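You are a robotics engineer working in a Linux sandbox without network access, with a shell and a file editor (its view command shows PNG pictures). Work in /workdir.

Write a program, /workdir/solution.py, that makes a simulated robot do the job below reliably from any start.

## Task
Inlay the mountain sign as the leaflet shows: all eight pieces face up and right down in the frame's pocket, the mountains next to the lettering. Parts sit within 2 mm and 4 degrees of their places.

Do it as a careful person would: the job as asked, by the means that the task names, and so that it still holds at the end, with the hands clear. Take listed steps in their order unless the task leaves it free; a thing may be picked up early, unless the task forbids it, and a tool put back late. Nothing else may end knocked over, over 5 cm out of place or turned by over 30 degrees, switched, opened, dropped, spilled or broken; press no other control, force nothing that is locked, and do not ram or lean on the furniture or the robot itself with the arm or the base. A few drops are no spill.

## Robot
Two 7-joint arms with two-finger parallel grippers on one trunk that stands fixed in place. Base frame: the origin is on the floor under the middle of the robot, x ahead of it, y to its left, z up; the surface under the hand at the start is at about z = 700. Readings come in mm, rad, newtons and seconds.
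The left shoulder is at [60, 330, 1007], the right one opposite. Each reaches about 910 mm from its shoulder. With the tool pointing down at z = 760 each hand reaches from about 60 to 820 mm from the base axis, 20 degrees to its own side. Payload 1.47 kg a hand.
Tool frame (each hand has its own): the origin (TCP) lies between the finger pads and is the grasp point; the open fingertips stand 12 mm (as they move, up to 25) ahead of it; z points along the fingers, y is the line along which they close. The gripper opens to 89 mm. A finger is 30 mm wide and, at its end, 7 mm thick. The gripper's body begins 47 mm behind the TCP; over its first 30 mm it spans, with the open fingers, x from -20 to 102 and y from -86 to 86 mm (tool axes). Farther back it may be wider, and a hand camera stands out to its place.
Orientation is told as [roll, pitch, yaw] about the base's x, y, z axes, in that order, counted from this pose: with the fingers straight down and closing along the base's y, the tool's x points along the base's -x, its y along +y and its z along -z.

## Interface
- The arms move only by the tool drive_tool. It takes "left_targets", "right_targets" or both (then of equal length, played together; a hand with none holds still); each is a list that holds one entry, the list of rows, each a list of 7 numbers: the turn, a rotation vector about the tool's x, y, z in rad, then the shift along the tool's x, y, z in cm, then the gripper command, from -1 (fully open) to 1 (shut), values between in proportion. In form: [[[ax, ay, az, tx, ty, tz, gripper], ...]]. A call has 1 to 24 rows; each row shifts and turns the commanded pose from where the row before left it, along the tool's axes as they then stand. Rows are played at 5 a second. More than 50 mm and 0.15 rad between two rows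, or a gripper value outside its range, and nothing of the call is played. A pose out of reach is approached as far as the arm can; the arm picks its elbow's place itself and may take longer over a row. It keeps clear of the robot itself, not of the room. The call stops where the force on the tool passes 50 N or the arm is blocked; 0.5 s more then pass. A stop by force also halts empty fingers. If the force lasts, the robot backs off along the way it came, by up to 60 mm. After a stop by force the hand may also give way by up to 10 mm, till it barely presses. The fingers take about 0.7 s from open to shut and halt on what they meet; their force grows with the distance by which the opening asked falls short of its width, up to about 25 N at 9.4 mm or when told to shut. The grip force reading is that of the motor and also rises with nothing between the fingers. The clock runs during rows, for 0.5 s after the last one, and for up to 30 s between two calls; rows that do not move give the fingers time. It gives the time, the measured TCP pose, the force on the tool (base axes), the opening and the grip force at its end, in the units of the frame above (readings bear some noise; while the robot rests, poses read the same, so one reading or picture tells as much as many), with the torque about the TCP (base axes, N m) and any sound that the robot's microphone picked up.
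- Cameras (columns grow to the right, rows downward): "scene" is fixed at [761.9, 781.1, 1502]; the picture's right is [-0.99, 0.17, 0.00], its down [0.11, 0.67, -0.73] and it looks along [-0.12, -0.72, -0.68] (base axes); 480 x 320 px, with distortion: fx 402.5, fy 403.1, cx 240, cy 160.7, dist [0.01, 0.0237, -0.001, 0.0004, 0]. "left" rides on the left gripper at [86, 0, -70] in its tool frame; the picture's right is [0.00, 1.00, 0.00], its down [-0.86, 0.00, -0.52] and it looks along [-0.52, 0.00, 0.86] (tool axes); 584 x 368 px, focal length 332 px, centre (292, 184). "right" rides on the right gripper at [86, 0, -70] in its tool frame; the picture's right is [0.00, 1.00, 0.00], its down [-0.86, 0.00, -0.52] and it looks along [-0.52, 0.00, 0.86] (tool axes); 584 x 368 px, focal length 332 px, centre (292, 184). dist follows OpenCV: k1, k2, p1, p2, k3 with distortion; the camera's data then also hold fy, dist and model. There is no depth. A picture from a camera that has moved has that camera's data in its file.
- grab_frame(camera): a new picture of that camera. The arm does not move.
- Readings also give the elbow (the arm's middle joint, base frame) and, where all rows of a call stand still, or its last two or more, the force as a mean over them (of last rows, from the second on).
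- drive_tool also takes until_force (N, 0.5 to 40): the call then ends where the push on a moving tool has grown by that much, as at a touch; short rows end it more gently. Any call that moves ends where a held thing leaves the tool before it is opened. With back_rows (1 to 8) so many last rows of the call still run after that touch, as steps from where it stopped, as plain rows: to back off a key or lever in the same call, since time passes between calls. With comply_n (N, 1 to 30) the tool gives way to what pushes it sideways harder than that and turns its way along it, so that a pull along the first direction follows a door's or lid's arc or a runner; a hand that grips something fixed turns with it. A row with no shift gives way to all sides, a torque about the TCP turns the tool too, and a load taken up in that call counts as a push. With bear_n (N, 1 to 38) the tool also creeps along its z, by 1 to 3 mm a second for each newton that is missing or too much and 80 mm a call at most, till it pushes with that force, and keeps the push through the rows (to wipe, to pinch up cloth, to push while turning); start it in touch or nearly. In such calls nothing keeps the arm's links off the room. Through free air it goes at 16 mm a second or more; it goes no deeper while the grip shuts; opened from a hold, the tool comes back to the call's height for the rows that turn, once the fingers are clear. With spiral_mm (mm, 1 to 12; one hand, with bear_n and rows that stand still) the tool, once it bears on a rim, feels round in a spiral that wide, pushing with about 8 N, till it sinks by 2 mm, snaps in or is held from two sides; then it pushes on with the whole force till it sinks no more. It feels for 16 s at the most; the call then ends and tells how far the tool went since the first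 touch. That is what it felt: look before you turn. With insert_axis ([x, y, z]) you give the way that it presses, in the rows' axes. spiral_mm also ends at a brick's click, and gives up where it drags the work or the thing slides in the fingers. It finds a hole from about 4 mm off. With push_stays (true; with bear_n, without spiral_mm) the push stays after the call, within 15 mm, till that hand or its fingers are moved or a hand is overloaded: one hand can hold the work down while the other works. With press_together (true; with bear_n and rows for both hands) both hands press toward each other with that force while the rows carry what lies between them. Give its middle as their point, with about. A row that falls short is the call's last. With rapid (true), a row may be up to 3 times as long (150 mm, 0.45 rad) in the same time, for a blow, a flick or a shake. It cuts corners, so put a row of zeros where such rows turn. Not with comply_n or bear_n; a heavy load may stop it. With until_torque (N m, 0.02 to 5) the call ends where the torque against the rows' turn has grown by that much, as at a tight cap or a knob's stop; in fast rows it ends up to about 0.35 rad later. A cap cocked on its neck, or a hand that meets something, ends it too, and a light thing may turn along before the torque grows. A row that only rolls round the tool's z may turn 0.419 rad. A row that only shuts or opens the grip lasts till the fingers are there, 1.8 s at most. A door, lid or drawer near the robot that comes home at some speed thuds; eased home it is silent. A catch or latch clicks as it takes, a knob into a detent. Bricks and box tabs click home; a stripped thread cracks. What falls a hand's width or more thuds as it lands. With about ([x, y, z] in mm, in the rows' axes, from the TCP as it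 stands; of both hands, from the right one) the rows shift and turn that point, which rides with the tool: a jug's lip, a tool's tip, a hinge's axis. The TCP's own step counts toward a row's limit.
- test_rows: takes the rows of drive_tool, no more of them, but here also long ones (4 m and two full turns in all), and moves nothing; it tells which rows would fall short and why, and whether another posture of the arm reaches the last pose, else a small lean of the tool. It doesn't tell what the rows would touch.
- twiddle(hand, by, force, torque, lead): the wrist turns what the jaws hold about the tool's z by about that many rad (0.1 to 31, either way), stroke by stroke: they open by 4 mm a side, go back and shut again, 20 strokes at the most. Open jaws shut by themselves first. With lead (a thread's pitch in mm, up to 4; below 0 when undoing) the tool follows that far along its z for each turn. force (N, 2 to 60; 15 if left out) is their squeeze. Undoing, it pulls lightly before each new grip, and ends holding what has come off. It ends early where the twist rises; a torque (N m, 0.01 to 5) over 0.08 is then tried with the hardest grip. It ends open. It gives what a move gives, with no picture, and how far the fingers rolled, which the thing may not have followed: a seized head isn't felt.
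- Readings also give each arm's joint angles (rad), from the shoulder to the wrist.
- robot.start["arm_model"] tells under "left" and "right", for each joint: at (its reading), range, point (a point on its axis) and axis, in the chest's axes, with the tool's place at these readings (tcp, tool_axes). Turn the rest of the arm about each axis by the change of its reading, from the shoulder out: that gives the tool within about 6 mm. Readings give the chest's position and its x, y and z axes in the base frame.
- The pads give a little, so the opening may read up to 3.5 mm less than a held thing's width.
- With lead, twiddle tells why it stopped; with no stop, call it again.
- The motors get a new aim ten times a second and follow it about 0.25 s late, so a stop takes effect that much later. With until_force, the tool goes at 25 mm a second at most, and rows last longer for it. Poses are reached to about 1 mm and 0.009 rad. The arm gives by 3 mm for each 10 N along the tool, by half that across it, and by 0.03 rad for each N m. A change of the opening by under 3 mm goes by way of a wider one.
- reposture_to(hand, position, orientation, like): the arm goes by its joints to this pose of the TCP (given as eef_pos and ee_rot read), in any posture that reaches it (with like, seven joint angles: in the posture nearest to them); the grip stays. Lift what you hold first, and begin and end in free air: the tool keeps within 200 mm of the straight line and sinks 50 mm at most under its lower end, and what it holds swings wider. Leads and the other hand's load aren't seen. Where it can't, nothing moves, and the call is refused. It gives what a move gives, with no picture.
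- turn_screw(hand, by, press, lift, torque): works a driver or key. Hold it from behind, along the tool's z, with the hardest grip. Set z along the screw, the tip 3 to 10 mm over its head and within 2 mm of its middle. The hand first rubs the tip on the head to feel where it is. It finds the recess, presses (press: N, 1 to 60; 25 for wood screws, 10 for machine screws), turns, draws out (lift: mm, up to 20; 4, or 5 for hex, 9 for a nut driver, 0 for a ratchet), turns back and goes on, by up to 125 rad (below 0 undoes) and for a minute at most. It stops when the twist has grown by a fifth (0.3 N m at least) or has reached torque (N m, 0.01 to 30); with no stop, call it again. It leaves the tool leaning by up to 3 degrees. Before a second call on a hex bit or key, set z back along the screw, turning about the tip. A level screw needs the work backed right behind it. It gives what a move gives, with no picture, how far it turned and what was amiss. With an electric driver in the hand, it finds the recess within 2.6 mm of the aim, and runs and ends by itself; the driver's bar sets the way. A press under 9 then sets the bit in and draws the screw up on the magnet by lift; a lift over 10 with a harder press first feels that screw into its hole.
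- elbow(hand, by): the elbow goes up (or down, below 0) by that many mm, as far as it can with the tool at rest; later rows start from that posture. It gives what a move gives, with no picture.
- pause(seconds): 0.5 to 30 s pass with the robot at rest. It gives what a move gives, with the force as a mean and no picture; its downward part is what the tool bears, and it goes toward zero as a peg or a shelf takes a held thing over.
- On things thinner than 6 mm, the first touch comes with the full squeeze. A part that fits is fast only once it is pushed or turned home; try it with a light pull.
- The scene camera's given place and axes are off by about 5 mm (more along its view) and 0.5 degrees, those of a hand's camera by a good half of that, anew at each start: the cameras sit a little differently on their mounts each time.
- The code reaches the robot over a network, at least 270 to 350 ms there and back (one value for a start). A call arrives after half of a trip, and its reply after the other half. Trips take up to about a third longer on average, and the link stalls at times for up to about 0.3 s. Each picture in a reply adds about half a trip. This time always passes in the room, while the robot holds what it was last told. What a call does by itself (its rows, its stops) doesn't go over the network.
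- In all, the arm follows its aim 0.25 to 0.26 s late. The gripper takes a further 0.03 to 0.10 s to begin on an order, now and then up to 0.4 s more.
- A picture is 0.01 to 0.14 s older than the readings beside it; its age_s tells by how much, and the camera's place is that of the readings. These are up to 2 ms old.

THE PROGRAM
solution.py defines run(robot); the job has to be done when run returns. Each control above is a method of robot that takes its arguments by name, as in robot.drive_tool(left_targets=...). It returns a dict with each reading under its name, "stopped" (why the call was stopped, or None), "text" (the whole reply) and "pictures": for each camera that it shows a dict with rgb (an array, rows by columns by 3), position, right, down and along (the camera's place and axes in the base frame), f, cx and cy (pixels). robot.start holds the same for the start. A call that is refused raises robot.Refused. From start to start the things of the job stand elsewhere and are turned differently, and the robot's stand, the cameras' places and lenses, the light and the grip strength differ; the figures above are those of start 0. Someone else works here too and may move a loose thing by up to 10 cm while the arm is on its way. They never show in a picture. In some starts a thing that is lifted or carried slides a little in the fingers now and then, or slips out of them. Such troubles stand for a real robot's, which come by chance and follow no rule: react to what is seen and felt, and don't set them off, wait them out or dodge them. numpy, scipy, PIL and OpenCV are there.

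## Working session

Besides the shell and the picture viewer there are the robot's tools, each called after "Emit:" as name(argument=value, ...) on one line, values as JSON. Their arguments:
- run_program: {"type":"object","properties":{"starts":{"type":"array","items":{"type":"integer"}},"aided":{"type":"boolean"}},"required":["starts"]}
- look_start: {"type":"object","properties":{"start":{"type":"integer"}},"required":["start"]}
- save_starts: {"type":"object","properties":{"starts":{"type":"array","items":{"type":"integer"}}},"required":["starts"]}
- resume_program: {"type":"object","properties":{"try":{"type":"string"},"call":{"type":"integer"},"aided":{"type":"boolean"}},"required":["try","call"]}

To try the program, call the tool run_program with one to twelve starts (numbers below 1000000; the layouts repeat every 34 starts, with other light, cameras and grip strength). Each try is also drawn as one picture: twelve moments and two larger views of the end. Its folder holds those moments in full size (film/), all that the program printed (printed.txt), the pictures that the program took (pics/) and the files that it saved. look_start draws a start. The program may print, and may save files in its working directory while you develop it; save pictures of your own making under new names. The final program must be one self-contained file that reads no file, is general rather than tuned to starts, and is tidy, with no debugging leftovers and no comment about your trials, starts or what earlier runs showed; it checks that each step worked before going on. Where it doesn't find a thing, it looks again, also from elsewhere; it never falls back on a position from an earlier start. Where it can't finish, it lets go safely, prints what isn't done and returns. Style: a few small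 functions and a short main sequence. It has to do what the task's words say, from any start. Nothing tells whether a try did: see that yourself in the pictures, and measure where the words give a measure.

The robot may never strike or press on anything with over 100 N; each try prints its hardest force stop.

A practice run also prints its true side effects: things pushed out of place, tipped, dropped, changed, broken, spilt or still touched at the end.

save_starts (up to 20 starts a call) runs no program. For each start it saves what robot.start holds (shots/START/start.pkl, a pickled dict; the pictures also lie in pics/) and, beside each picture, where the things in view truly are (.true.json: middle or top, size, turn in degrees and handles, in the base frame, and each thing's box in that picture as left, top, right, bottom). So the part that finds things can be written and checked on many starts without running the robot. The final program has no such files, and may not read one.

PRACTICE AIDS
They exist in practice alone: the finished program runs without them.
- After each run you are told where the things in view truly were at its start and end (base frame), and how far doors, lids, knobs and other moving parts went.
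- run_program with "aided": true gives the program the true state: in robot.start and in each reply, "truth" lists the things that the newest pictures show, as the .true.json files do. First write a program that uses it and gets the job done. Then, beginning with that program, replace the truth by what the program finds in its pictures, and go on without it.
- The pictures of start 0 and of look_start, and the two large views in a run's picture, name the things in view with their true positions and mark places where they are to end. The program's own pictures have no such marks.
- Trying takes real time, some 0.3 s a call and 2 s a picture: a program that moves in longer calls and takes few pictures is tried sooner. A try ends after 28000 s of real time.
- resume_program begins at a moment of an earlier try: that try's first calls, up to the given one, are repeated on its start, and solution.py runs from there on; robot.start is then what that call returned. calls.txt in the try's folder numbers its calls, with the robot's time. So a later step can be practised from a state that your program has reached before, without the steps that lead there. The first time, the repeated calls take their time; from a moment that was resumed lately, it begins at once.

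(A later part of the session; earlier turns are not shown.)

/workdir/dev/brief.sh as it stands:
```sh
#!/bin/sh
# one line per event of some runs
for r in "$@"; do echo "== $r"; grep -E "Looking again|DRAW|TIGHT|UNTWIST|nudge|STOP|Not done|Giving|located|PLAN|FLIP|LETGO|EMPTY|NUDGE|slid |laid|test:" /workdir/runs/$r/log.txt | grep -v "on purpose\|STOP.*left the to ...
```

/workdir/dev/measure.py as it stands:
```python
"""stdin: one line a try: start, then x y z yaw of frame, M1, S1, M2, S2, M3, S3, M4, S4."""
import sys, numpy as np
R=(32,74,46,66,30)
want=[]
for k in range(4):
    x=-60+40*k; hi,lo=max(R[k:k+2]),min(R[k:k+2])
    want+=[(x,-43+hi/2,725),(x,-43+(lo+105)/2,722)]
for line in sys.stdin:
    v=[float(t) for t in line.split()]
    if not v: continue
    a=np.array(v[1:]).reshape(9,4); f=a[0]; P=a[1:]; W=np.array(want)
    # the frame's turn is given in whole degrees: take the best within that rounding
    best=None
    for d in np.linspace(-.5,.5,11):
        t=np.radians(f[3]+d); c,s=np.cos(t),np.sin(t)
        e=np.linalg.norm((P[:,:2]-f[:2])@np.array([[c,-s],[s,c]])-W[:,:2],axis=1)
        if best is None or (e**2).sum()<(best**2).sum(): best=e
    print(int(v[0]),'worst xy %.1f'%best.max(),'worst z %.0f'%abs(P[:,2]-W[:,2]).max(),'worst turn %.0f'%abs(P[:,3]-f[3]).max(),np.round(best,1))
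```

Emit:
run_program(starts=[148,150,151,152,154,155,156,157,158,159,160,161])

```text
start 148: the program ran to its end; ended at 797 s after 427 calls; force stops 0; side effects: none; picture: runs/050_start148/film.png
truly, at the start (base frame, mm): maple sign frame middle [630.0, -165.0, 710.0], turned -129.0 degrees; brown mountain piece middle [475.0, -225.0, 712.0], turned -147.0 degrees; blue sky piece middle [412.0, -136.0, 709.0], turned -154.0 degrees; red mountain piece middle [649.0, 62.0, 712.0], turned -132.0 degrees; blue sky piece middle [711.0, 170.0, 709.0], turned -122.0 degrees; brown mountain piece middle [492.0, -56.0, 712.0], turned -143.0 degrees; blue sky piece middle [735.0, -21.0, 709.0], turned -62.0 degrees; red mountain piece middle [820.0, -119.0, 712.0], turned -104.0 degrees; blue sky piece middle [561.0, -11.0, 709.0], turned -177.0 degrees; cast cap lifter middle [780.0, 112.0, 711.0], turned -121.0 degrees
truly, at the end (base frame, mm): maple sign frame middle [628.0, -163.0, 710.0], turned -129.0 degrees; brown mountain piece middle [662.0, -113.0, 725.0], turned -129.0 degrees; blue sky piece middle [686.0, -133.0, 722.0], turned -129.0 degrees; red mountain piece middle [636.0, -143.0, 725.0], turned -129.0 degrees; blue sky piece middle [667.0, -168.0, 722.0], turned -129.0 degrees; brown mountain piece middle [608.0, -172.0, 725.0], turned -129.0 degrees; blue sky piece middle [641.0, -198.0, 722.0], turned -129.0 degrees; red mountain piece middle [583.0, -203.0, 725.0], turned -129.0 degrees; blue sky piece middle [610.0, -224.0, 722.0], turned -129.0 degrees
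truly, parts that move: sanding disc turns from 0 (shut) to 360 (open) degrees: 0 at the start, 0 to 0 on the way, 0 at the end
Looking again: the blue sky piece 1 slipped out of the fingers.
Looking again: the blue sky piece 3 is not where it was.

start 150: the program ran to its end; ended at 613 s after 346 calls; force stops 0; side effects: none; picture: runs/050_start150/film.png
truly, at the start (base frame, mm): maple sign frame middle [594.0, -129.0, 710.0], turned -137.0 degrees; brown mountain piece middle [467.0, -228.0, 712.0], turned -34.0 degrees; blue sky piece middle [381.0, -117.0, 709.0], turned -71.0 degrees; red mountain piece middle [593.0, 100.0, 712.0], turned -140.0 degrees; blue sky piece middle [622.0, 158.0, 709.0], turned -130.0 degrees; brown mountain piece middle [449.0, -39.0, 712.0], turned -136.0 degrees; blue sky piece middle [675.0, 68.0, 709.0], turned -60.0 degrees; red mountain piece middle [731.0, -19.0, 712.0], turned -144.0 degrees; blue sky piece middle [502.0, 0.0, 709.0], turned -131.0 degrees
truly, at the end (base frame, mm): maple sign frame middle [593.0, -129.0, 710.0], turned -137.0 degrees; brown mountain piece middle [633.0, -83.0, 725.0], turned -137.0 degrees; blue sky piece middle [655.0, -107.0, 722.0], turned -137.0 degrees; red mountain piece middle [604.0, -110.0, 725.0], turned -137.0 degrees; blue sky piece middle [631.0, -139.0, 722.0], turned -137.0 degrees; brown mountain piece middle [572.0, -134.0, 725.0], turned -137.0 degrees; blue sky piece middle [602.0, -166.0, 722.0], turned -137.0 degrees; red mountain piece middle [543.0, -161.0, 725.0], turned -137.0 degrees; blue sky piece middle [566.0, -187.0, 722.0], turned -137.0 degrees

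start 151: the program ran to its end; ended at 601 s after 333 calls; force stops 0; side effects: none; picture: runs/050_start151/film.png
truly, at the start (base frame, mm): maple sign frame middle [589.0, -93.0, 710.0], turned -134.0 degrees; brown mountain piece middle [495.0, -245.0, 712.0], turned -154.0 degrees; blue sky piece middle [411.0, -138.0, 709.0], turned -140.0 degrees; red mountain piece middle [574.0, 116.0, 712.0], turned -153.0 degrees; blue sky piece middle [629.0, 164.0, 709.0], turned -125.0 degrees; brown mountain piece middle [455.0, 5.0, 712.0], turned -161.0 degrees; blue sky piece middle [690.0, 60.0, 709.0], turned -163.0 degrees; red mountain piece middle [734.0, -25.0, 712.0], turned -131.0 degrees; blue sky piece middle [521.0, 52.0, 709.0], turned -153.0 degrees
truly, at the end (base frame, mm): maple sign frame middle [589.0, -93.0, 710.0], turned -134.0 degrees; brown mountain piece middle [626.0, -45.0, 725.0], turned -134.0 degrees; blue sky piece middle [649.0, -67.0, 722.0], turned -134.0 degrees; red mountain piece middle [599.0, -74.0, 725.0], turned -134.0 degrees; blue sky piece middle [626.0, -101.0, 722.0], turned -134.0 degrees; brown mountain piece middle [568.0, -100.0, 725.0], turned -134.0 degrees; blue sky piece middle [598.0, -130.0, 722.0], turned -134.0 degrees; red mountain piece middle [540.0, -128.0, 725.0], turned -134.0 degrees; blue sky piece middle [564.0, -153.0, 722.0], turned -134.0 degrees
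Looking again: the blue sky piece 2 is not where it was.

start 152: the program ran to its end; ended at 727 s after 390 calls; force stops 0; side effects: none; picture: runs/050_start152/film.png
truly, at the start (base frame, mm): maple sign frame middle [637.0, -174.0, 710.0], turned -134.0 degrees; brown mountain piece middle [535.0, -290.0, 712.0], turned -135.0 degrees; blue sky piece middle [445.0, -202.0, 709.0], turned 2.0 degrees; red mountain piece middle [583.0, 75.0, 712.0], turned -149.0 degrees; blue sky piece middle [688.0, 162.0, 709.0], turned -158.0 degrees; brown mountain piece middle [471.0, -70.0, 712.0], turned -134.0 degrees; blue sky piece middle [689.0, 20.0, 709.0], turned -130.0 degrees; red mountain piece middle [798.0, -108.0, 712.0], turned -132.0 degrees; blue sky piece middle [514.0, 11.0, 709.0], turned -138.0 degrees
truly, at the end (base frame, mm): maple sign frame middle [637.0, -173.0, 710.0], turned -135.0 degrees; brown mountain piece middle [675.0, -126.0, 725.0], turned -134.0 degrees; blue sky piece middle [698.0, -148.0, 722.0], turned -135.0 degrees; red mountain piece middle [647.0, -154.0, 725.0], turned -134.0 degrees; blue sky piece middle [674.0, -181.0, 722.0], turned -135.0 degrees; brown mountain piece middle [616.0, -180.0, 725.0], turned -134.0 degrees; blue sky piece middle [647.0, -210.0, 722.0], turned -135.0 degrees; red mountain piece middle [588.0, -208.0, 725.0], turned -134.0 degrees; blue sky piece middle [612.0, -232.0, 722.0], turned -134.0 degrees
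Looking again: the brown mountain piece 1 has to be found first.

start 154: the program ran to its end; ended at 882 s after 463 calls; force stops 0; side effects: none; picture: runs/050_start154/film.png
truly, at the start (base frame, mm): maple sign frame middle [667.0, -61.0, 710.0], turned -119.0 degrees; brown mountain piece middle [526.0, -154.0, 712.0], turned -133.0 degrees; blue sky piece middle [452.0, -35.0, 709.0], turned 120.0 degrees; red mountain piece middle [637.0, 192.0, 712.0], turned -128.0 degrees; blue sky piece middle [743.0, 278.0, 709.0], turned -125.0 degrees; brown mountain piece middle [524.0, 30.0, 712.0], turned -145.0 degrees; blue sky piece middle [743.0, 108.0, 709.0], turned -135.0 degrees; red mountain piece middle [819.0, 35.0, 712.0], turned -109.0 degrees; blue sky piece middle [594.0, 127.0, 709.0], turned -166.0 degrees; cast cap lifter middle [816.0, 218.0, 711.0], turned -121.0 degrees; cast cap lifter middle [907.0, 281.0, 711.0], turned -133.0 degrees
truly, at the end (base frame, mm): maple sign frame middle [666.0, -61.0, 710.0], turned -119.0 degrees; brown mountain piece middle [690.0, -5.0, 725.0], turned -119.0 degrees; blue sky piece middle [717.0, -20.0, 722.0], turned -119.0 degrees; red mountain piece middle [670.0, -40.0, 725.0], turned -119.0 degrees; blue sky piece middle [704.0, -58.0, 722.0], turned -119.0 degrees; brown mountain piece middle [648.0, -73.0, 725.0], turned -119.0 degrees; blue sky piece middle [685.0, -93.0, 722.0], turned -119.0 degrees; red mountain piece middle [629.0, -108.0, 725.0], turned -119.0 degrees; blue sky piece middle [659.0, -125.0, 722.0], turned -118.0 degrees
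Looking again: the blue sky piece 1 slipped out of the fingers.
Looking again: the blue sky piece 2 slipped out of the fingers.

start 155: the program ran to its end; ended at 691 s after 356 calls; force stops 0; side effects: none; picture: runs/050_start155/film.png
truly, at the start (base frame, mm): maple sign frame middle [588.0, -105.0, 710.0], turned -132.0 degrees; brown mountain piece middle [507.0, -255.0, 712.0], turned -16.0 degrees; blue sky piece middle [357.0, -103.0, 709.0], turned -154.0 degrees; red mountain piece middle [571.0, 109.0, 712.0], turned -155.0 degrees; blue sky piece middle [662.0, 199.0, 709.0], turned 70.0 degrees; brown mountain piece middle [424.0, -42.0, 712.0], turned -150.0 degrees; blue sky piece middle [703.0, 20.0, 709.0], turned -86.0 degrees; red mountain piece middle [757.0, -60.0, 712.0], turned -132.0 degrees; blue sky piece middle [493.0, 20.0, 709.0], turned -125.0 degrees
truly, at the end (base frame, mm): maple sign frame middle [585.0, -104.0, 710.0], turned -132.0 degrees; brown mountain piece middle [621.0, -55.0, 725.0], turned -132.0 degrees; blue sky piece middle [645.0, -76.0, 722.0], turned -132.0 degrees; red mountain piece middle [594.0, -84.0, 725.0], turned -132.0 degrees; blue sky piece middle [623.0, -110.0, 722.0], turned -132.0 degrees; brown mountain piece middle [565.0, -111.0, 725.0], turned -131.0 degrees; blue sky piece middle [596.0, -140.0, 722.0], turned -132.0 degrees; red mountain piece middle [538.0, -141.0, 725.0], turned -131.0 degrees; blue sky piece middle [564.0, -164.0, 722.0], turned -132.0 degrees

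start 156: the program ran to its end; ended at 876 s after 468 calls; force stops 0; side effects: none; picture: runs/050_start156/film.png
truly, at the start (base frame, mm): maple sign frame middle [620.0, -132.0, 710.0], turned -140.0 degrees; brown mountain piece middle [503.0, -272.0, 712.0], turned -132.0 degrees; blue sky piece middle [432.0, -184.0, 709.0], turned -155.0 degrees; red mountain piece middle [618.0, 82.0, 712.0], turned -126.0 degrees; blue sky piece middle [694.0, 154.0, 709.0], turned -129.0 degrees; brown mountain piece middle [461.0, -41.0, 712.0], turned 135.0 degrees; blue sky piece middle [696.0, 35.0, 709.0], turned -145.0 degrees; red mountain piece middle [795.0, -69.0, 712.0], turned -111.0 degrees; blue sky piece middle [565.0, 25.0, 709.0], turned -129.0 degrees; cast cap lifter middle [780.0, 112.0, 711.0], turned -121.0 degrees; cast cap lifter middle [872.0, 175.0, 711.0], turned -133.0 degrees; cast cap lifter middle [935.0, 266.0, 711.0], turned -145.0 degrees; leaflet middle [1015.0, 83.0, 833.0], turned -134.0 degrees
truly, at the end (base frame, mm): maple sign frame middle [619.0, -130.0, 710.0], turned -140.0 degrees; brown mountain piece middle [661.0, -86.0, 725.0], turned -140.0 degrees; blue sky piece middle [682.0, -111.0, 722.0], turned -140.0 degrees; red mountain piece middle [631.0, -112.0, 725.0], turned -140.0 degrees; blue sky piece middle [655.0, -141.0, 722.0], turned -140.0 degrees; brown mountain piece middle [598.0, -134.0, 725.0], turned -140.0 degrees; blue sky piece middle [626.0, -167.0, 722.0], turned -140.0 degrees; red mountain piece middle [568.0, -160.0, 725.0], turned -140.0 degrees; blue sky piece middle [589.0, -186.0, 722.0], turned -140.0 degrees
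Looking again: the red mountain piece 4 slipped out of the fingers.
Looking again: the blue sky piece 1 slipped out of the fingers.
Looking again: the blue sky piece 3 slipped out of the fingers.
Looking again: the blue sky piece 4 slipped out of the fingers.

start 157: the program ran to its end; ended at 767 s after 420 calls; force stops 0; side effects: none; picture: runs/050_start157/film.png
truly, at the start (base frame, mm): maple sign frame middle [454.0, 284.0, 710.0], turned -89.0 degrees; brown mountain piece middle [409.0, 113.0, 712.0], turned -107.0 degrees; blue sky piece middle [303.0, 108.0, 709.0], turned -79.0 degrees; red mountain piece middle [271.0, 444.0, 712.0], turned -109.0 degrees; blue sky piece middle [280.0, 521.0, 709.0], turned -83.0 degrees; brown mountain piece middle [302.0, 213.0, 712.0], turned -91.0 degrees; blue sky piece middle [362.0, 458.0, 709.0], turned -105.0 degrees; red mountain piece middle [480.0, 428.0, 712.0], turned -77.0 degrees; blue sky piece middle [291.0, 315.0, 709.0], turned -80.0 degrees; cast cap lifter middle [373.0, 581.0, 711.0], turned -76.0 degrees; cast cap lifter middle [393.0, 690.0, 711.0], turned -88.0 degrees; leaflet middle [559.0, 695.0, 833.0], turned -92.0 degrees
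truly, at the end (base frame, mm): maple sign frame middle [454.0, 284.0, 710.0], turned -89.0 degrees; brown mountain piece middle [446.0, 344.0, 725.0], turned -89.0 degrees; blue sky piece middle [477.0, 344.0, 722.0], turned -89.0 degrees; red mountain piece middle [447.0, 304.0, 725.0], turned -89.0 degrees; blue sky piece middle [486.0, 305.0, 722.0], turned -89.0 degrees; brown mountain piece middle [444.0, 264.0, 725.0], turned -89.0 degrees; blue sky piece middle [486.0, 265.0, 722.0], turned -89.0 degrees; red mountain piece middle [444.0, 224.0, 725.0], turned -89.0 degrees; blue sky piece middle [479.0, 225.0, 722.0], turned -89.0 degrees; cast cap lifter middle [373.0, 581.0, 711.0], turned -76.0 degrees
Looking again: the red mountain piece 2 slipped out of the fingers.
Looking again: the red mountain piece 2 slipped out of the fingers.
Looking again: the blue sky piece 1 slipped out of the fingers.

start 158: the program ran to its end; ended at 694 s after 369 calls; force stops 0; side effects: none; picture: runs/050_start158/film.png
truly, at the start (base frame, mm): maple sign frame middle [654.0, -32.0, 710.0], turned -135.0 degrees; brown mountain piece middle [489.0, -91.0, 712.0], turned -126.0 degrees; blue sky piece middle [443.0, -22.0, 709.0], turned 133.0 degrees; red mountain piece middle [660.0, 168.0, 712.0], turned -145.0 degrees; blue sky piece middle [732.0, 261.0, 709.0], turned -129.0 degrees; brown mountain piece middle [512.0, 63.0, 712.0], turned -138.0 degrees; blue sky piece middle [756.0, 106.0, 709.0], turned -137.0 degrees; red mountain piece middle [819.0, 45.0, 712.0], turned -150.0 degrees; blue sky piece middle [589.0, 114.0, 709.0], turned -126.0 degrees
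truly, at the end (base frame, mm): maple sign frame middle [654.0, -31.0, 710.0], turned -135.0 degrees; brown mountain piece middle [692.0, 15.0, 725.0], turned -135.0 degrees; blue sky piece middle [714.0, -7.0, 722.0], turned -135.0 degrees; red mountain piece middle [664.0, -12.0, 725.0], turned -135.0 degrees; blue sky piece middle [691.0, -40.0, 722.0], turned -135.0 degrees; brown mountain piece middle [633.0, -37.0, 725.0], turned -135.0 degrees; blue sky piece middle [662.0, -68.0, 722.0], turned -135.0 degrees; red mountain piece middle [604.0, -65.0, 725.0], turned -135.0 degrees; blue sky piece middle [628.0, -90.0, 722.0], turned -135.0 degrees
Looking again: the red mountain piece 2 is not where it was.
Looking again: the blue sky piece 1 slipped out of the fingers.

start 159: the program ran to its end; ended at 859 s after 432 calls; force stops 0; side effects: none; picture: runs/050_start159/film.png
truly, at the start (base frame, mm): maple sign frame middle [574.0, -90.0, 710.0], turned -130.0 degrees; brown mountain piece middle [459.0, -192.0, 712.0], turned -110.0 degrees; blue sky piece middle [353.0, -100.0, 709.0], turned -151.0 degrees; red mountain piece middle [544.0, 130.0, 712.0], turned -150.0 degrees; blue sky piece middle [627.0, 223.0, 709.0], turned -132.0 degrees; brown mountain piece middle [443.0, 0.0, 712.0], turned -114.0 degrees; blue sky piece middle [639.0, 86.0, 709.0], turned -11.0 degrees; red mountain piece middle [707.0, -13.0, 712.0], turned -131.0 degrees; blue sky piece middle [467.0, 79.0, 709.0], turned -132.0 degrees
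truly, at the end (base frame, mm): maple sign frame middle [573.0, -90.0, 710.0], turned -130.0 degrees; brown mountain piece middle [608.0, -40.0, 725.0], turned -130.0 degrees; blue sky piece middle [632.0, -60.0, 722.0], turned -130.0 degrees; red mountain piece middle [582.0, -70.0, 725.0], turned -130.0 degrees; blue sky piece middle [611.0, -95.0, 722.0], turned -130.0 degrees; brown mountain piece middle [553.0, -98.0, 725.0], turned -130.0 degrees; blue sky piece middle [586.0, -126.0, 722.0], turned -130.0 degrees; red mountain piece middle [527.0, -128.0, 725.0], turned -130.0 degrees; blue sky piece middle [554.0, -150.0, 722.0], turned -130.0 degrees
Looking again: the red mountain piece 2 is not where it was.
Looking again: the fingers missed the red mountain piece 4.
Looking again: the fingers missed the blue sky piece 1.

start 160: the program ran to its end; ended at 593 s after 336 calls; force stops 0; side effects: none; picture: runs/050_start160/film.png
truly, at the start (base frame, mm): maple sign frame middle [640.0, 286.0, 710.0], turned -81.0 degrees; brown mountain piece middle [600.0, 120.0, 712.0], turned 16.0 degrees; blue sky piece middle [505.0, 109.0, 709.0], turned -80.0 degrees; red mountain piece middle [476.0, 441.0, 712.0], turned -113.0 degrees; blue sky piece middle [477.0, 535.0, 709.0], turned -88.0 degrees; brown mountain piece middle [470.0, 232.0, 712.0], turned -108.0 degrees; blue sky piece middle [589.0, 444.0, 709.0], turned -90.0 degrees; red mountain piece middle [717.0, 478.0, 712.0], turned -65.0 degrees; blue sky piece middle [466.0, 329.0, 709.0], turned -77.0 degrees; cast cap lifter middle [573.0, 581.0, 711.0], turned -76.0 degrees; cast cap lifter middle [593.0, 690.0, 711.0], turned -88.0 degrees
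truly, at the end (base frame, mm): maple sign frame middle [639.0, 287.0, 710.0], turned -81.0 degrees; brown mountain piece middle [623.0, 345.0, 725.0], turned -81.0 degrees; blue sky piece middle [654.0, 350.0, 722.0], turned -81.0 degrees; red mountain piece middle [630.0, 306.0, 725.0], turned -81.0 degrees; blue sky piece middle [668.0, 312.0, 722.0], turned -81.0 degrees; brown mountain piece middle [632.0, 266.0, 725.0], turned -81.0 degrees; blue sky piece middle [674.0, 273.0, 722.0], turned -81.0 degrees; red mountain piece middle [639.0, 227.0, 725.0], turned -81.0 degrees; blue sky piece middle [673.0, 232.0, 722.0], turned -81.0 degrees
Looking again: the red mountain piece 2 slipped out of the fingers.
Looking again: the red mountain piece 2 is not seen to be right home.

start 161: the program ran to its end; ended at 644 s after 358 calls; force stops 0; side effects: none; picture: runs/050_start161/film.png
truly, at the start (base frame, mm): maple sign frame middle [629.0, -69.0, 710.0], turned -134.0 degrees; brown mountain piece middle [500.0, -195.0, 712.0], turned -147.0 degrees; blue sky piece middle [412.0, -75.0, 709.0], turned 65.0 degrees; red mountain piece middle [598.0, 142.0, 712.0], turned -165.0 degrees; blue sky piece middle [669.0, 207.0, 709.0], turned -117.0 degrees; brown mountain piece middle [495.0, -2.0, 712.0], turned -147.0 degrees; blue sky piece middle [714.0, 106.0, 709.0], turned -144.0 degrees; red mountain piece middle [789.0, -12.0, 712.0], turned -120.0 degrees; blue sky piece middle [539.0, 84.0, 709.0], turned -120.0 degrees
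truly, at the end (base frame, mm): maple sign frame middle [628.0, -68.0, 710.0], turned -134.0 degrees; brown mountain piece middle [665.0, -20.0, 725.0], turned -134.0 degrees; blue sky piece middle [688.0, -42.0, 722.0], turned -134.0 degrees; red mountain piece middle [637.0, -48.0, 725.0], turned -134.0 degrees; blue sky piece middle [665.0, -75.0, 722.0], turned -134.0 degrees; brown mountain piece middle [607.0, -74.0, 725.0], turned -134.0 degrees; blue sky piece middle [638.0, -104.0, 722.0], turned -134.0 degrees; red mountain piece middle [579.0, -103.0, 725.0], turned -134.0 degrees; blue sky piece middle [604.0, -127.0, 722.0], turned -134.0 degrees
```

```bash
cd /workdir; python3 dev/measure.py <<'E'
148 628 -163 710 -129 662 -113 725 -129 686 -133 722 -129 636 -143 725 -129 667 -168 722 -129 608 -172 725 -129 641 -198 722 -129 583 -203 725 -129 610 -224 722 -129
150 593 -129 710 -137 633 -83 725 -137 655 -107 722 -137 604 -110 725 -137 631 -139 722 -137 572 -134 725 -137 602 -166 722 -137 543 -161 725 -137 566 -187 722 -137
151 589 -93 710 -134 626 -45 725 -134 649 -67 722 -134 599 -74 725 -134 626 -101 722 -134 568 -100 725 -134 598 -130 722 -134 540 -128 725 -134 564 -153 722 -134
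152 637 -173 710 -135 675 -126 725 -134 698 -148 722 -135 647 -154 725 -134 674 -181 722 -135 616 -180 725 -134 647 -210 722 -135 588 -208 725 -134 612 -232 722 -134
154 666 -61 710 -119 690 -5 725 -119 717 -20 722 -119 670 -40 725 -119 704 -58 722 -119 648 -73 725 -119 685 -93 722 -119 629 -108 725 -119 659 -125 722 -118
155 585 -104 710 -132 621 -55 725 -132 645 -76 722 -132 594 -84 725 -132 623 -110 722 -132 565 -111 725 -131 596 -140 722 -132 538 -141 725 -131 564 -164 722 -132
156 619 -130 710 -140 661 -86 725 -140 682 -111 722 -140 631 -112 725 -140 655 -141 722 -140 598 -134 725 -140 626 -167 722 -140 568 -160 725 -140 589 -186 722 -140
157 454 284 710 -89 446 344 725 -89 477 344 722 -89 447 304 725 -89 486 305 722 -89 444 264 725 -89 486 265 722 -89 444 224 725 -89 479 225 722 -89
158 654 -31 710 -135 692 15 725 -135 714 -7 722 -135 664 -12 725 -135 691 -40 722 -135 633 -37 725 -135 662 -68 722 -135 604 -65 725 -135 628 -90 722 -135
159 573 -90 710 -130 608 -40 725 -130 632 -60 722 -130 582 -70 725 -130 611 -95 722 -130 553 -98 725 -130 586 -126 722 -130 527 -128 725 -130 554 -150 722 -130
160 639 287 710 -81 623 345 725 -81 654 350 722 -81 630 306 725 -81 668 312 722 -81 632 266 725 -81 674 273 722 -81 639 227 725 -81 673 232 722 -81
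161 628 -68 710 -134 665 -20 725 -134 688 -42 722 -134 637 -48 725 -134 665 -75 722 -134 607 -74 725 -134 638 -104 722 -134 579 -103 725 -134 604 -127 722 -134
E
grep -n -B9 "fingers missed" runs/050_start159/log.txt | cut -c1-190; grep -n -A14 "has to be found" runs/050_start152/log.txt | grep "located"; sh dev/brief.sh 050_start160 | cut -c1-900
```

```text
148 worst xy 1.3 worst z 0 worst turn 0 [0.9 0.6 0.7 1.2 0.4 1.1 0.7 1.3]
150 worst xy 1.7 worst z 0 worst turn 0 [0.8 0.7 1.1 1.2 1.4 1.6 1.7 0.8]
151 worst xy 1.0 worst z 0 worst turn 0 [1.  0.8 0.6 0.4 0.4 0.4 1.  0.7]
152 worst xy 1.0 worst z 0 worst turn 1 [0.1 0.7 0.6 0.7 0.3 1.  0.7 0.9]
154 worst xy 1.1 worst z 0 worst turn 1 [0.8 0.4 0.6 0.9 0.9 1.1 1.  0.4]
155 worst xy 1.5 worst z 0 worst turn 1 [0.6 1.  1.1 0.9 1.5 0.6 1.2 1.3]
156 worst xy 1.7 worst z 0 worst turn 0 [0.7 0.8 0.8 0.9 1.5 1.5 1.7 1.4]
157 worst xy 1.3 worst z 0 worst turn 0 [0.8 1.3 0.6 0.3 0.5 1.  1.3 0.9]
158 worst xy 0.9 worst z 0 worst turn 0 [0.7 0.7 0.7 0.2 0.9 0.6 0.9 0.6]
159 worst xy 1.9 worst z 0 worst turn 0 [0.9 1.  1.1 0.8 1.  1.1 1.4 1.9]
160 worst xy 0.8 worst z 0 worst turn 0 [0.3 0.5 0.3 0.3 0.6 0.5 0.8 0.1]
161 worst xy 1.5 worst z 0 worst turn 0 [0.6 0.4 1.5 1.1 1.5 1.  1.4 1.3]
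95-[188 352s] rested <-0.7 0.5 -1.9 yaw 0.1 tilt -0.1,0.0> 0.17 [0.60 -2.40 2.90] False
96-[192 360s] touched -0.12 [0.50 0.00 0.30] stopped in row 13 (left hand): the force on the tool changed by as muc
97-[194 372s]   at left <312.0 349.8 1038.8 az 179.9 z -0.00,-0.00> stretch 331 roll 0.08/-0.18 q [ 0.4 -0.8 -0.3  2.5 -0.2  1.5  0.2]
98-[195 373s] PLAN red mountain piece 4 right 2.98 75.72 89.00 <3.7 8.3 32.5 az -157.5 z -0.39,-0.16> <575.8 169.2 699.5 yaw -130.2 tilt 0.0,0.0>
99-[198 383s]   at right <698.1 -37.3 786.1 az 71.3 z 0.13,0.40> stretch 566 roll 1.86/1.97 q [0.2 0.9 0.2 1.4 0.3 0.6 2. ]
100-[199 383s]   track red mountain piece 4 [0.92] <-1.1 -0.9 -0.0 yaw 0.7 tilt 0.0,-0.0>
101-[201 388s]   track red mountain piece 4 [0.81] <-1.2 -0.7 -0.0 yaw -0.6 tilt -0.0,-0.0>
102-[203 391s]   gentle 1.78 6.20
103-[204 393s] gripped 75.50 75.72 <-1.1 -0.3 -1.3 yaw -0.3 tilt -0.4,-0.0> [-0.30 -0.40 0.30]
104:Looking again: the fingers missed the red mountain piece 4.
--
149-[280 558s] located blue sky piece 1 1.98 0.64 <506.5 92.8 729.4 az -132.0 z 0.23,-0.46> <-33.6 -203.6 17.0 az -1.7 z 0.20,0.47>
150-[280 558s] found blue sky piece 3 0.88 <639.0 90.7 699.4 yaw -11.1 tilt 0.0,-0.0>
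151-[280 558s] found blue sky piece 4 0.84 <509.3 87.0 699.4 yaw -131.8 tilt 0.0,0.0>
152-[280 558s] found blue sky piece 2 0.75 <630.5 217.5 699.4 yaw -132.1 tilt -0.0,0.0>
153-[280 558s] PLAN blue sky piece 1 left 0.79 39.70 57.70 <2.7 14.2 -11.3 yaw 90.0 tilt 22.9,0.0> <563.8 157.2 717.4 az -127.5 z 0.00,-0.00>
154-[282 576s]   at left <519.7 106.2 803.8 az 139.2 z -0.09,-0.22> stretch 438 roll 0.60/0.49 q [ 0.1  0.4  0.3  2.1  0.2  0.7 -0.5]
155-[287 585s]   gentle -0.10 0.20
156-[288 587s]   gentle -0.20 0.10
157-[288 587s] gripped 33.50 39.70 <0.2 0.5 -0.3 yaw -0.1 tilt 0.0,0.1> [-0.50 -0.90 -0.20]
158:Looking again: the fingers missed the blue sky piece 1.
30-[97 170s] located brown mountain piece 1 2.74 0.83 <526.6 -285.2 699.4 yaw -135.4 tilt 0.0,-0.0> <214.3 14.5 -13.0 yaw -1.0 tilt 0.0,0.0>
== 050_start160
[61 74s] UNTWIST left [-1.65 -0.10 2.40 1.90 -0.67 1.41 -1.16] 0.02|[84 PLAN M1 left 0.21 39.70 57.70 slot|[114 PLAN M2 left 0.09 39.70 57.70 slot|!!: the M2 slipped out of the fingers.|[146 loc M2 2.64 0.83 712.6 yaw -80.8 tilt -0.0,-0.0>|[149 273s] slid -0.28 -0.32 [2.00 0.30 3.60]|!!: the M2 is not seen to be right home.|[162 loc M2 2.67 0.81 712.6 yaw -80.8 tilt 0.0,-0.0>|[165 PLAN M3 left 0.04 39.70 57.70 slot|[196 PLAN M4 left 1.96 39.70 51.70 slot|[223 PLAN S1 left 0.05 39.70 57.70 slot|[250 PLAN S2 left 0.06 39.70 57.70 slot|[280 PLAN S3 left 0.05 39.70 57.70 slot|[306 PLAN S4 left 0.01 39.70 57.70 slot|
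```

```bash
cd /workdir && ls && ls dev runs | head -120 && wc -l src/*.py
```

```text
build.sh
dev
pics
runs
shots
solution.py
src
start0
dev:
a.png
a.txt
b.png
b.txt
brief.sh
cl_012_start17.pkl
cl_012_start21.pkl
cl_012_start22.pkl
cl_015_start0.pkl
cl_015_start1.pkl
cl_015_start17.pkl
cl_015_start2.pkl
cl_015_start22.pkl
cl_015_start3.pkl
cl_015_start4.pkl
cl_015_start5.pkl
clean.py
cloud17.npy
clouds.py
col.py
draw.py
e50.py
e51.py
e52.py
e53.py
e54.py
e55.py
e57.py
ed.py
ends044.txt
layouts.pkl
layouts.py
leaf.png
lib0.py
logpatch.py
m.png
m_left_0.png
m_left_1.png
m_left_2.png
m_right_0.png
m_right_1.png
m_right_2.png
m_scene_0.png
m_scene_1.png
m_scene_2.png
main_q.py
main_resume.py
main_survey.py
main_x1.py
main_x2.py
main_x3.py
main_xcock.py
main_xdrop.py
main_xflip.py
main_xnudge.py
main_xpick.py
meas.py
measure.py
mont.py
o1.txt
o2.txt
off.py
s1.txt
s2.txt
sim.py
sol_016.py
solution_045.py
src_009
src_012
src_015
src_015b
src_018
src_025
src_027
src_030
src_032
src_036
src_038
src_044
src_047
src_048
src_050
t10.py
t11.py
t12.py
t13.py
t14.py
t15.py
t2.py
t20.py
t21.py
t22.py
t23.py
t24.py
t25.py
t26.py
t27.py
t28.py
t3.py
t4.py
t40.py
t41.py
t42.py
t43.py
t44.py
t45.py
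t46.py
t47.py
t48.py
t48.txt
t49.py
t5.py
t50.py
t51.py
t52.py
t53.py
t56.py
t58.py
t6.py
  178 src/a_model.py
  512 src/b_vision.py
  240 src/c_arm.py
  494 src/d_plan.py
  276 src/e_job.py
  342 src/f_work.py
 2042 total
```

```bash
cd /workdir && cat src/e_job.py
```

```text
# ---------------------------------------------------------------- looking round

def way_to(bench, arm, pose):
    load = apply(inverse(arm.load.grasp), arm.load.shell) if arm.load else None
    return route(bench, arm, arm.pose, arm.roll, pose, arm.span, load)


def travel(bench, arm, pose):
    """Go to a pose, feeling the way if it is tight."""
    path, tight = way_to(bench, arm, pose)
    if path is None:
        raise Trouble(f"no way for the {arm.side} arm")
    tight = tight or bench.crowding(arm, pose, arm.span) > CRAMPED
    arm.follow(path, **{"until_force": 1.5 * TOUCH} if tight else {})
    arm.raise_elbow()


def try_travel(bench, arm, pose):
    """Go to a pose if there is a clear way and the robot says that it gets through."""
    path, tight = way_to(bench, arm, pose)
    if tight or not arm.can_follow([path]):
        return False
    arm.follow(path)
    arm.raise_elbow()
    return True


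def rise(bench, arm):
    if arm.pose[2, 3] < HIGH - 10:
        travel(bench, arm, raised(arm, arm.pose, HIGH))


def parking(arm):
    """A pose just ahead of the shoulder, out of the other arm's way."""
    place = shift(arm.shoulder[0] + 250, arm.shoulder[1] * 1.05, HIGH + 10)
    poses = [place @ tool(azimuth) for azimuth in around(36)]
    return min(filter(arm.reaches, poses), key=lambda p: abs(arm.posture(p)[1] - arm.roll))


def untwist(bench, arm):
    """If an empty arm is turning over, take it up, and by its joints to its usual posture."""
    if not arm.twisted:
        return
    log("UNTWIST", arm.side, arm.read("joint angles"), arm.slump)
    top = raised(arm, arm.pose, HIGH)
    arm.drive(way_to(bench, arm, top)[0] or glide(arm.pose, top))
    if arm.pose[2, 3] < HIGH - 40:      # a joint is at its end; nearer the shoulder it comes free
        arm.feel(parking(arm), 2 * TOUCH, step=20.0)
    if arm.pose[2, 3] < HIGH - 40:
        raise Trouble(f"the {arm.side} arm does not come up")
    arm.unwind(parking(arm))


def park(bench, arm):
    untwist(bench, arm)
    if apart(arm.pose, parking(arm))[0] > 30:
        if not bench.surveyed:
            rise(bench, arm)
        travel(bench, arm, parking(arm))


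def use(bench, arm):
    if bench.active is not arm:
        park(bench, next(other for other in bench.arms if other is not arm))
        bench.active = arm
    arm.raise_elbow()
    untwist(bench, arm)
    if not bench.surveyed:
        rise(bench, arm)


def look_in_depth(bench, arm, pose):
    untwist(bench, arm)
    return [arm.look() for step in sidesteps(arm, pose) if try_travel(bench, arm, step)]


def look_at(bench, arm, target, distance, unlike=(), **wishes):
    """A view of a point from the first new viewpoint that the arm gets to, in a list."""
    untwist(bench, arm)
    poses = (pose for pose in viewpoints(bench, arm, target, distance, **wishes)
             if all(apart(pose @ arm.mount, view.camera)[0] > 70 for view in unlike))
    if any(try_travel(bench, arm, pose) for pose in itertools.islice(poses, 0, 30, 2)):
        return [arm.look()]
    return []


def nearest_arm(bench, point):
    return min(bench.arms, key=lambda arm: np.linalg.norm(point - arm.shoulder))


def find_frame(bench, views):
    """Look for the frame in these views, then from high over the rest of the table."""
    sweep = iter([(550, 150), (550, -150), (550, 400), (700, 0), (400, 0), (550, -400)])
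    spread, last = (FLAT, [bench.frame.pose]) if bench.surveyed else (LEVEL, [])
    while True:
        found = [sighting for view in views
                 for sighting in sightings(bench.frame, [view], bench.level, spread, last)]
        score, pose = max(found, key=lambda s: s[0], default=(0, None))
        log("frame", [round(s[0], 2) for s in found], pose)
        if score > 0.65 - 0.01 * len(bench.inlaid):
            bench.frame.pose = pose
            return bench.refresh()
        spot = next(sweep, None)
        if spot is None:
            raise Trouble("the frame is not in sight")
        target = np.array([*spot, TABLE])
        use(bench, nearest_arm(bench, target))
        bench.active.gap = OPEN
        views = look_at(bench, bench.active, target, 480, lowest=HIGH - 10)


def circle(bench, arm, target, distance):
    """Up to three near views of a point from different sides."""
    views, side = [], np.sign(arm.roll)
    for roll, lean, share in ((0.9, -0.2, 1.0), (1.8, 0.15, 1.0), (2.5, -0.3, 1.1)):
        views += look_at(bench, arm, target, distance * share, views, roll=side * roll, lean=lean)
    return views


def touch(bench, arm, point, above):
    """Feel down onto a point with the shut fingertips. Returns how much higher they stop."""
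    untwist(bench, arm)
    pose = touching(bench, arm, point)
    arm.gap = SHUT
    travel(bench, arm, shift(z=above) @ pose)
    arm.feel(shift(z=-9) @ pose, TOUCH, step=2.0)
    log("touched", arm.pose[2, 3] - pose[2, 3], arm.read("wrist_force"), arm.reading["stopped"])
    return arm.pose[2, 3] - pose[2, 3]


def calibrate(bench, arm, views=()):
    """Find how the camera sits on the hand, from near views of the frame and a touch on it."""
    frame, reaches = bench.frame, (16, 8, 4, 3, 2, 2)
    use(bench, arm)
    arm.gap = SHUT
    near = circle(bench, arm, apply(frame.pose, np.array([0, 0, RIM])), 240)
    if len(near) < 2:
        raise Trouble(f"the {arm.side} hand gets no good look at the frame")
    views = [view.behind(bench.inlaid) for view in [*views, *near]]
    balance(frame, views)
    spread = FLAT if bench.surveyed else LEVEL
    pose, support = fit(frame, frame.pose, views, spread, reaches, mount=True)
    log("mount", support, pose)
    if support < 0.6:
        arm.mount = arm.given_mount
        raise Trouble("the frame does not look the same from all sides")
    frame.pose = pose
    bench.refresh()
    if not bench.surveyed:
        height = touch(bench, arm, apply(pose, np.array([0, -64, RIM])), 20)
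        arm.move(overhead(arm, arm.pose))
        if abs(height) > 5:
            raise Trouble("the frame does not feel as high as it looks")
        frame.pose, _ = fit(frame, shift(z=height) @ pose, views, FLAT, reaches, mount=True)
    log("calibrated", arm.side, inverse(arm.given_mount) @ arm.mount, frame.pose)
    arm.calibrated = True
    return near


def ready(bench, arm):
    if arm.calibrated:
        use(bench, arm)
    else:
        calibrate(bench, arm)


def find_pieces(bench, views, seen=()):
    """Give each other loose piece that lies flat in view the best sighting that is left for it."""
    seen = list(seen)
    found = [(score, piece, pose) for piece in bench.pieces if piece not in seen + bench.inlaid
             for score, pose in sightings(piece, views, bench.level, FLAT)]
    for score, piece, pose in sorted(found, key=lambda f: -f[0]):
        taken = any(apart(pose, other.pose)[0] < 25 for other in seen + bench.inlaid)
        moved = piece.pose is not None and not alike(pose, piece.pose, 15, 0.3)
        if score > (0.84 if moved else 0.72) and piece not in seen and not taken:
            log("found", piece.name, score, pose)
            bench.ground += [pose[:2, 3]] * (piece.pose is None)
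            piece.pose = pose
            seen.append(piece)
    bench.explain([bench.frame, *seen])


def note_obstacles(bench, scans, clouds):
    """Keep the stereo points that stand over the table in groups and show in other views too."""
    views, rows = [scan[0] for scan in scans], []
    for view, cloud in zip(views, clouds):
        points = apply(view.camera, cloud)
        points = points[(points[:, 2] > bench.level + 10) & (points[:, 2] < HIGH - 35)]
        rows.append(np.c_[points, witnessed(points, [v for v in views if v is not view])])
    rows = np.concatenate(rows)
    rows = rows[np.unique(np.round(rows[:, :3] / 4), axis=0, return_index=True)[1]]
    points, tree = rows[:, :3], cKDTree(rows[:, :3])
    sums = [(len(near), *rows[near, 3:].sum(0)) for near in tree.query_ball_point(points, 20)]
    company, shown, confirmed = np.reshape(sums, (-1, 3)).T
    lonely = tree.query_ball_point(points, 100, return_length=True) < 60
    adrift = lonely & (points[:, 2] > TABLE + 120)
    bench.others = points[(company >= 12) & (confirmed >= 0.75 * shown) & ~adrift]
    bench.explain([bench.frame])


def survey(bench):
    """Find the frame, the pieces and whatever else stands near them."""
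    find_frame(bench, [arm.look() for arm in bench.arms])
    arm = nearest_arm(bench, bench.frame.pose[:3, 3])
    arm.gap = OPEN
    use(bench, arm)
    scans = [look_in_depth(bench, arm, pose) for pose in stations(bench, arm.look())]
    scans = [scan for scan in scans if len(scan) == 3]
    if len(scans) < 4:
        raise Trouble("too few viewpoints")
    views = [scan[0] for scan in scans]
    balance(bench.frame, views)
    clouds = [stereo(scan[0], scan[1:]) for scan in scans]
    find_frame(bench, views)
    note_obstacles(bench, scans, clouds)
    near = calibrate(bench, arm, views)
    note_obstacles(bench, scans, clouds)
    bench.ground.append(bench.frame.pose[:2, 3])
    find_pieces(bench, views + near)
    bench.surveyed = True


def overview(bench, distance):
    """Find the frame again and note slots that have become empty. Returns the view, in a list."""
    bench.refresh()
    use(bench, bench.active)
    bench.active.gap = OPEN
    views = look_at(bench, bench.active, bench.frame.pose[:3, 3], distance)
    find_frame(bench, views)
    for view, piece in itertools.product(views, bench.inlaid):
        if sample(view.masks["maple"], view.project(piece.pose, piece.face)).mean() > 0.5:
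            log("EMPTY", piece.name)
            piece.pose, piece.inlaid, piece.pressed = None, False, False
    bench.refresh()
    return views


def search(bench, piece, spot):
    """Look closely round a spot. Returns whether the piece lies there."""
    target = np.r_[spot[:2], bench.level + RIM]
    arms = [arm for arm in (bench.active, *bench.arms) if list(viewpoints(bench, arm, target, 280))]
    if not arms:
        return False
    ready(bench, arms[0])
    arms[0].gap = OPEN
    views = circle(bench, arms[0], target, 280)
    if not views:
        return False
    guesses = [pose for _, pose in sightings(piece, views, bench.level, FLAT)[:2]]
    guesses += [bench.frame.pose @ piece.slot] * (not piece.pressed)
    bench.refresh(without=piece)
    merit, support, pose = locate(piece, [view.among(bench.relief) for view in views],
                                  spot[:2], bench.level, guesses)
    log("located", piece.name, merit, support, pose, None if pose is None else inverse(bench.frame.pose @ piece.slot) @ pose)
    found = bool(merit > 1.65 and support > 0.55)
    if found:
        piece.pose = pose
    find_pieces(bench, views, [piece] * found)
    return found


def seek(bench, piece):
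    """Find the frame again, then a piece: where it was last, and else all round the frame."""
    overview(bench, 380)
    spots = [apply(bench.frame.pose, 210 * np.array([np.cos(angle), np.sin(angle), 0]))
             for angle in around(6) - np.pi / 2]
    spots.insert(0, bench.frame.pose[:3, 3])
    for spot in spots if piece.pose is None else [piece.pose[:3, 3], *spots]:
        last = piece.pose
        if search(bench, piece, spot):
            return
        if piece.pose is not last and search(bench, piece, piece.pose[:3, 3]):
            return                      # it was glimpsed elsewhere, and a close look bears that out
    raise Trouble(f"the {piece.name} is not in sight")
```

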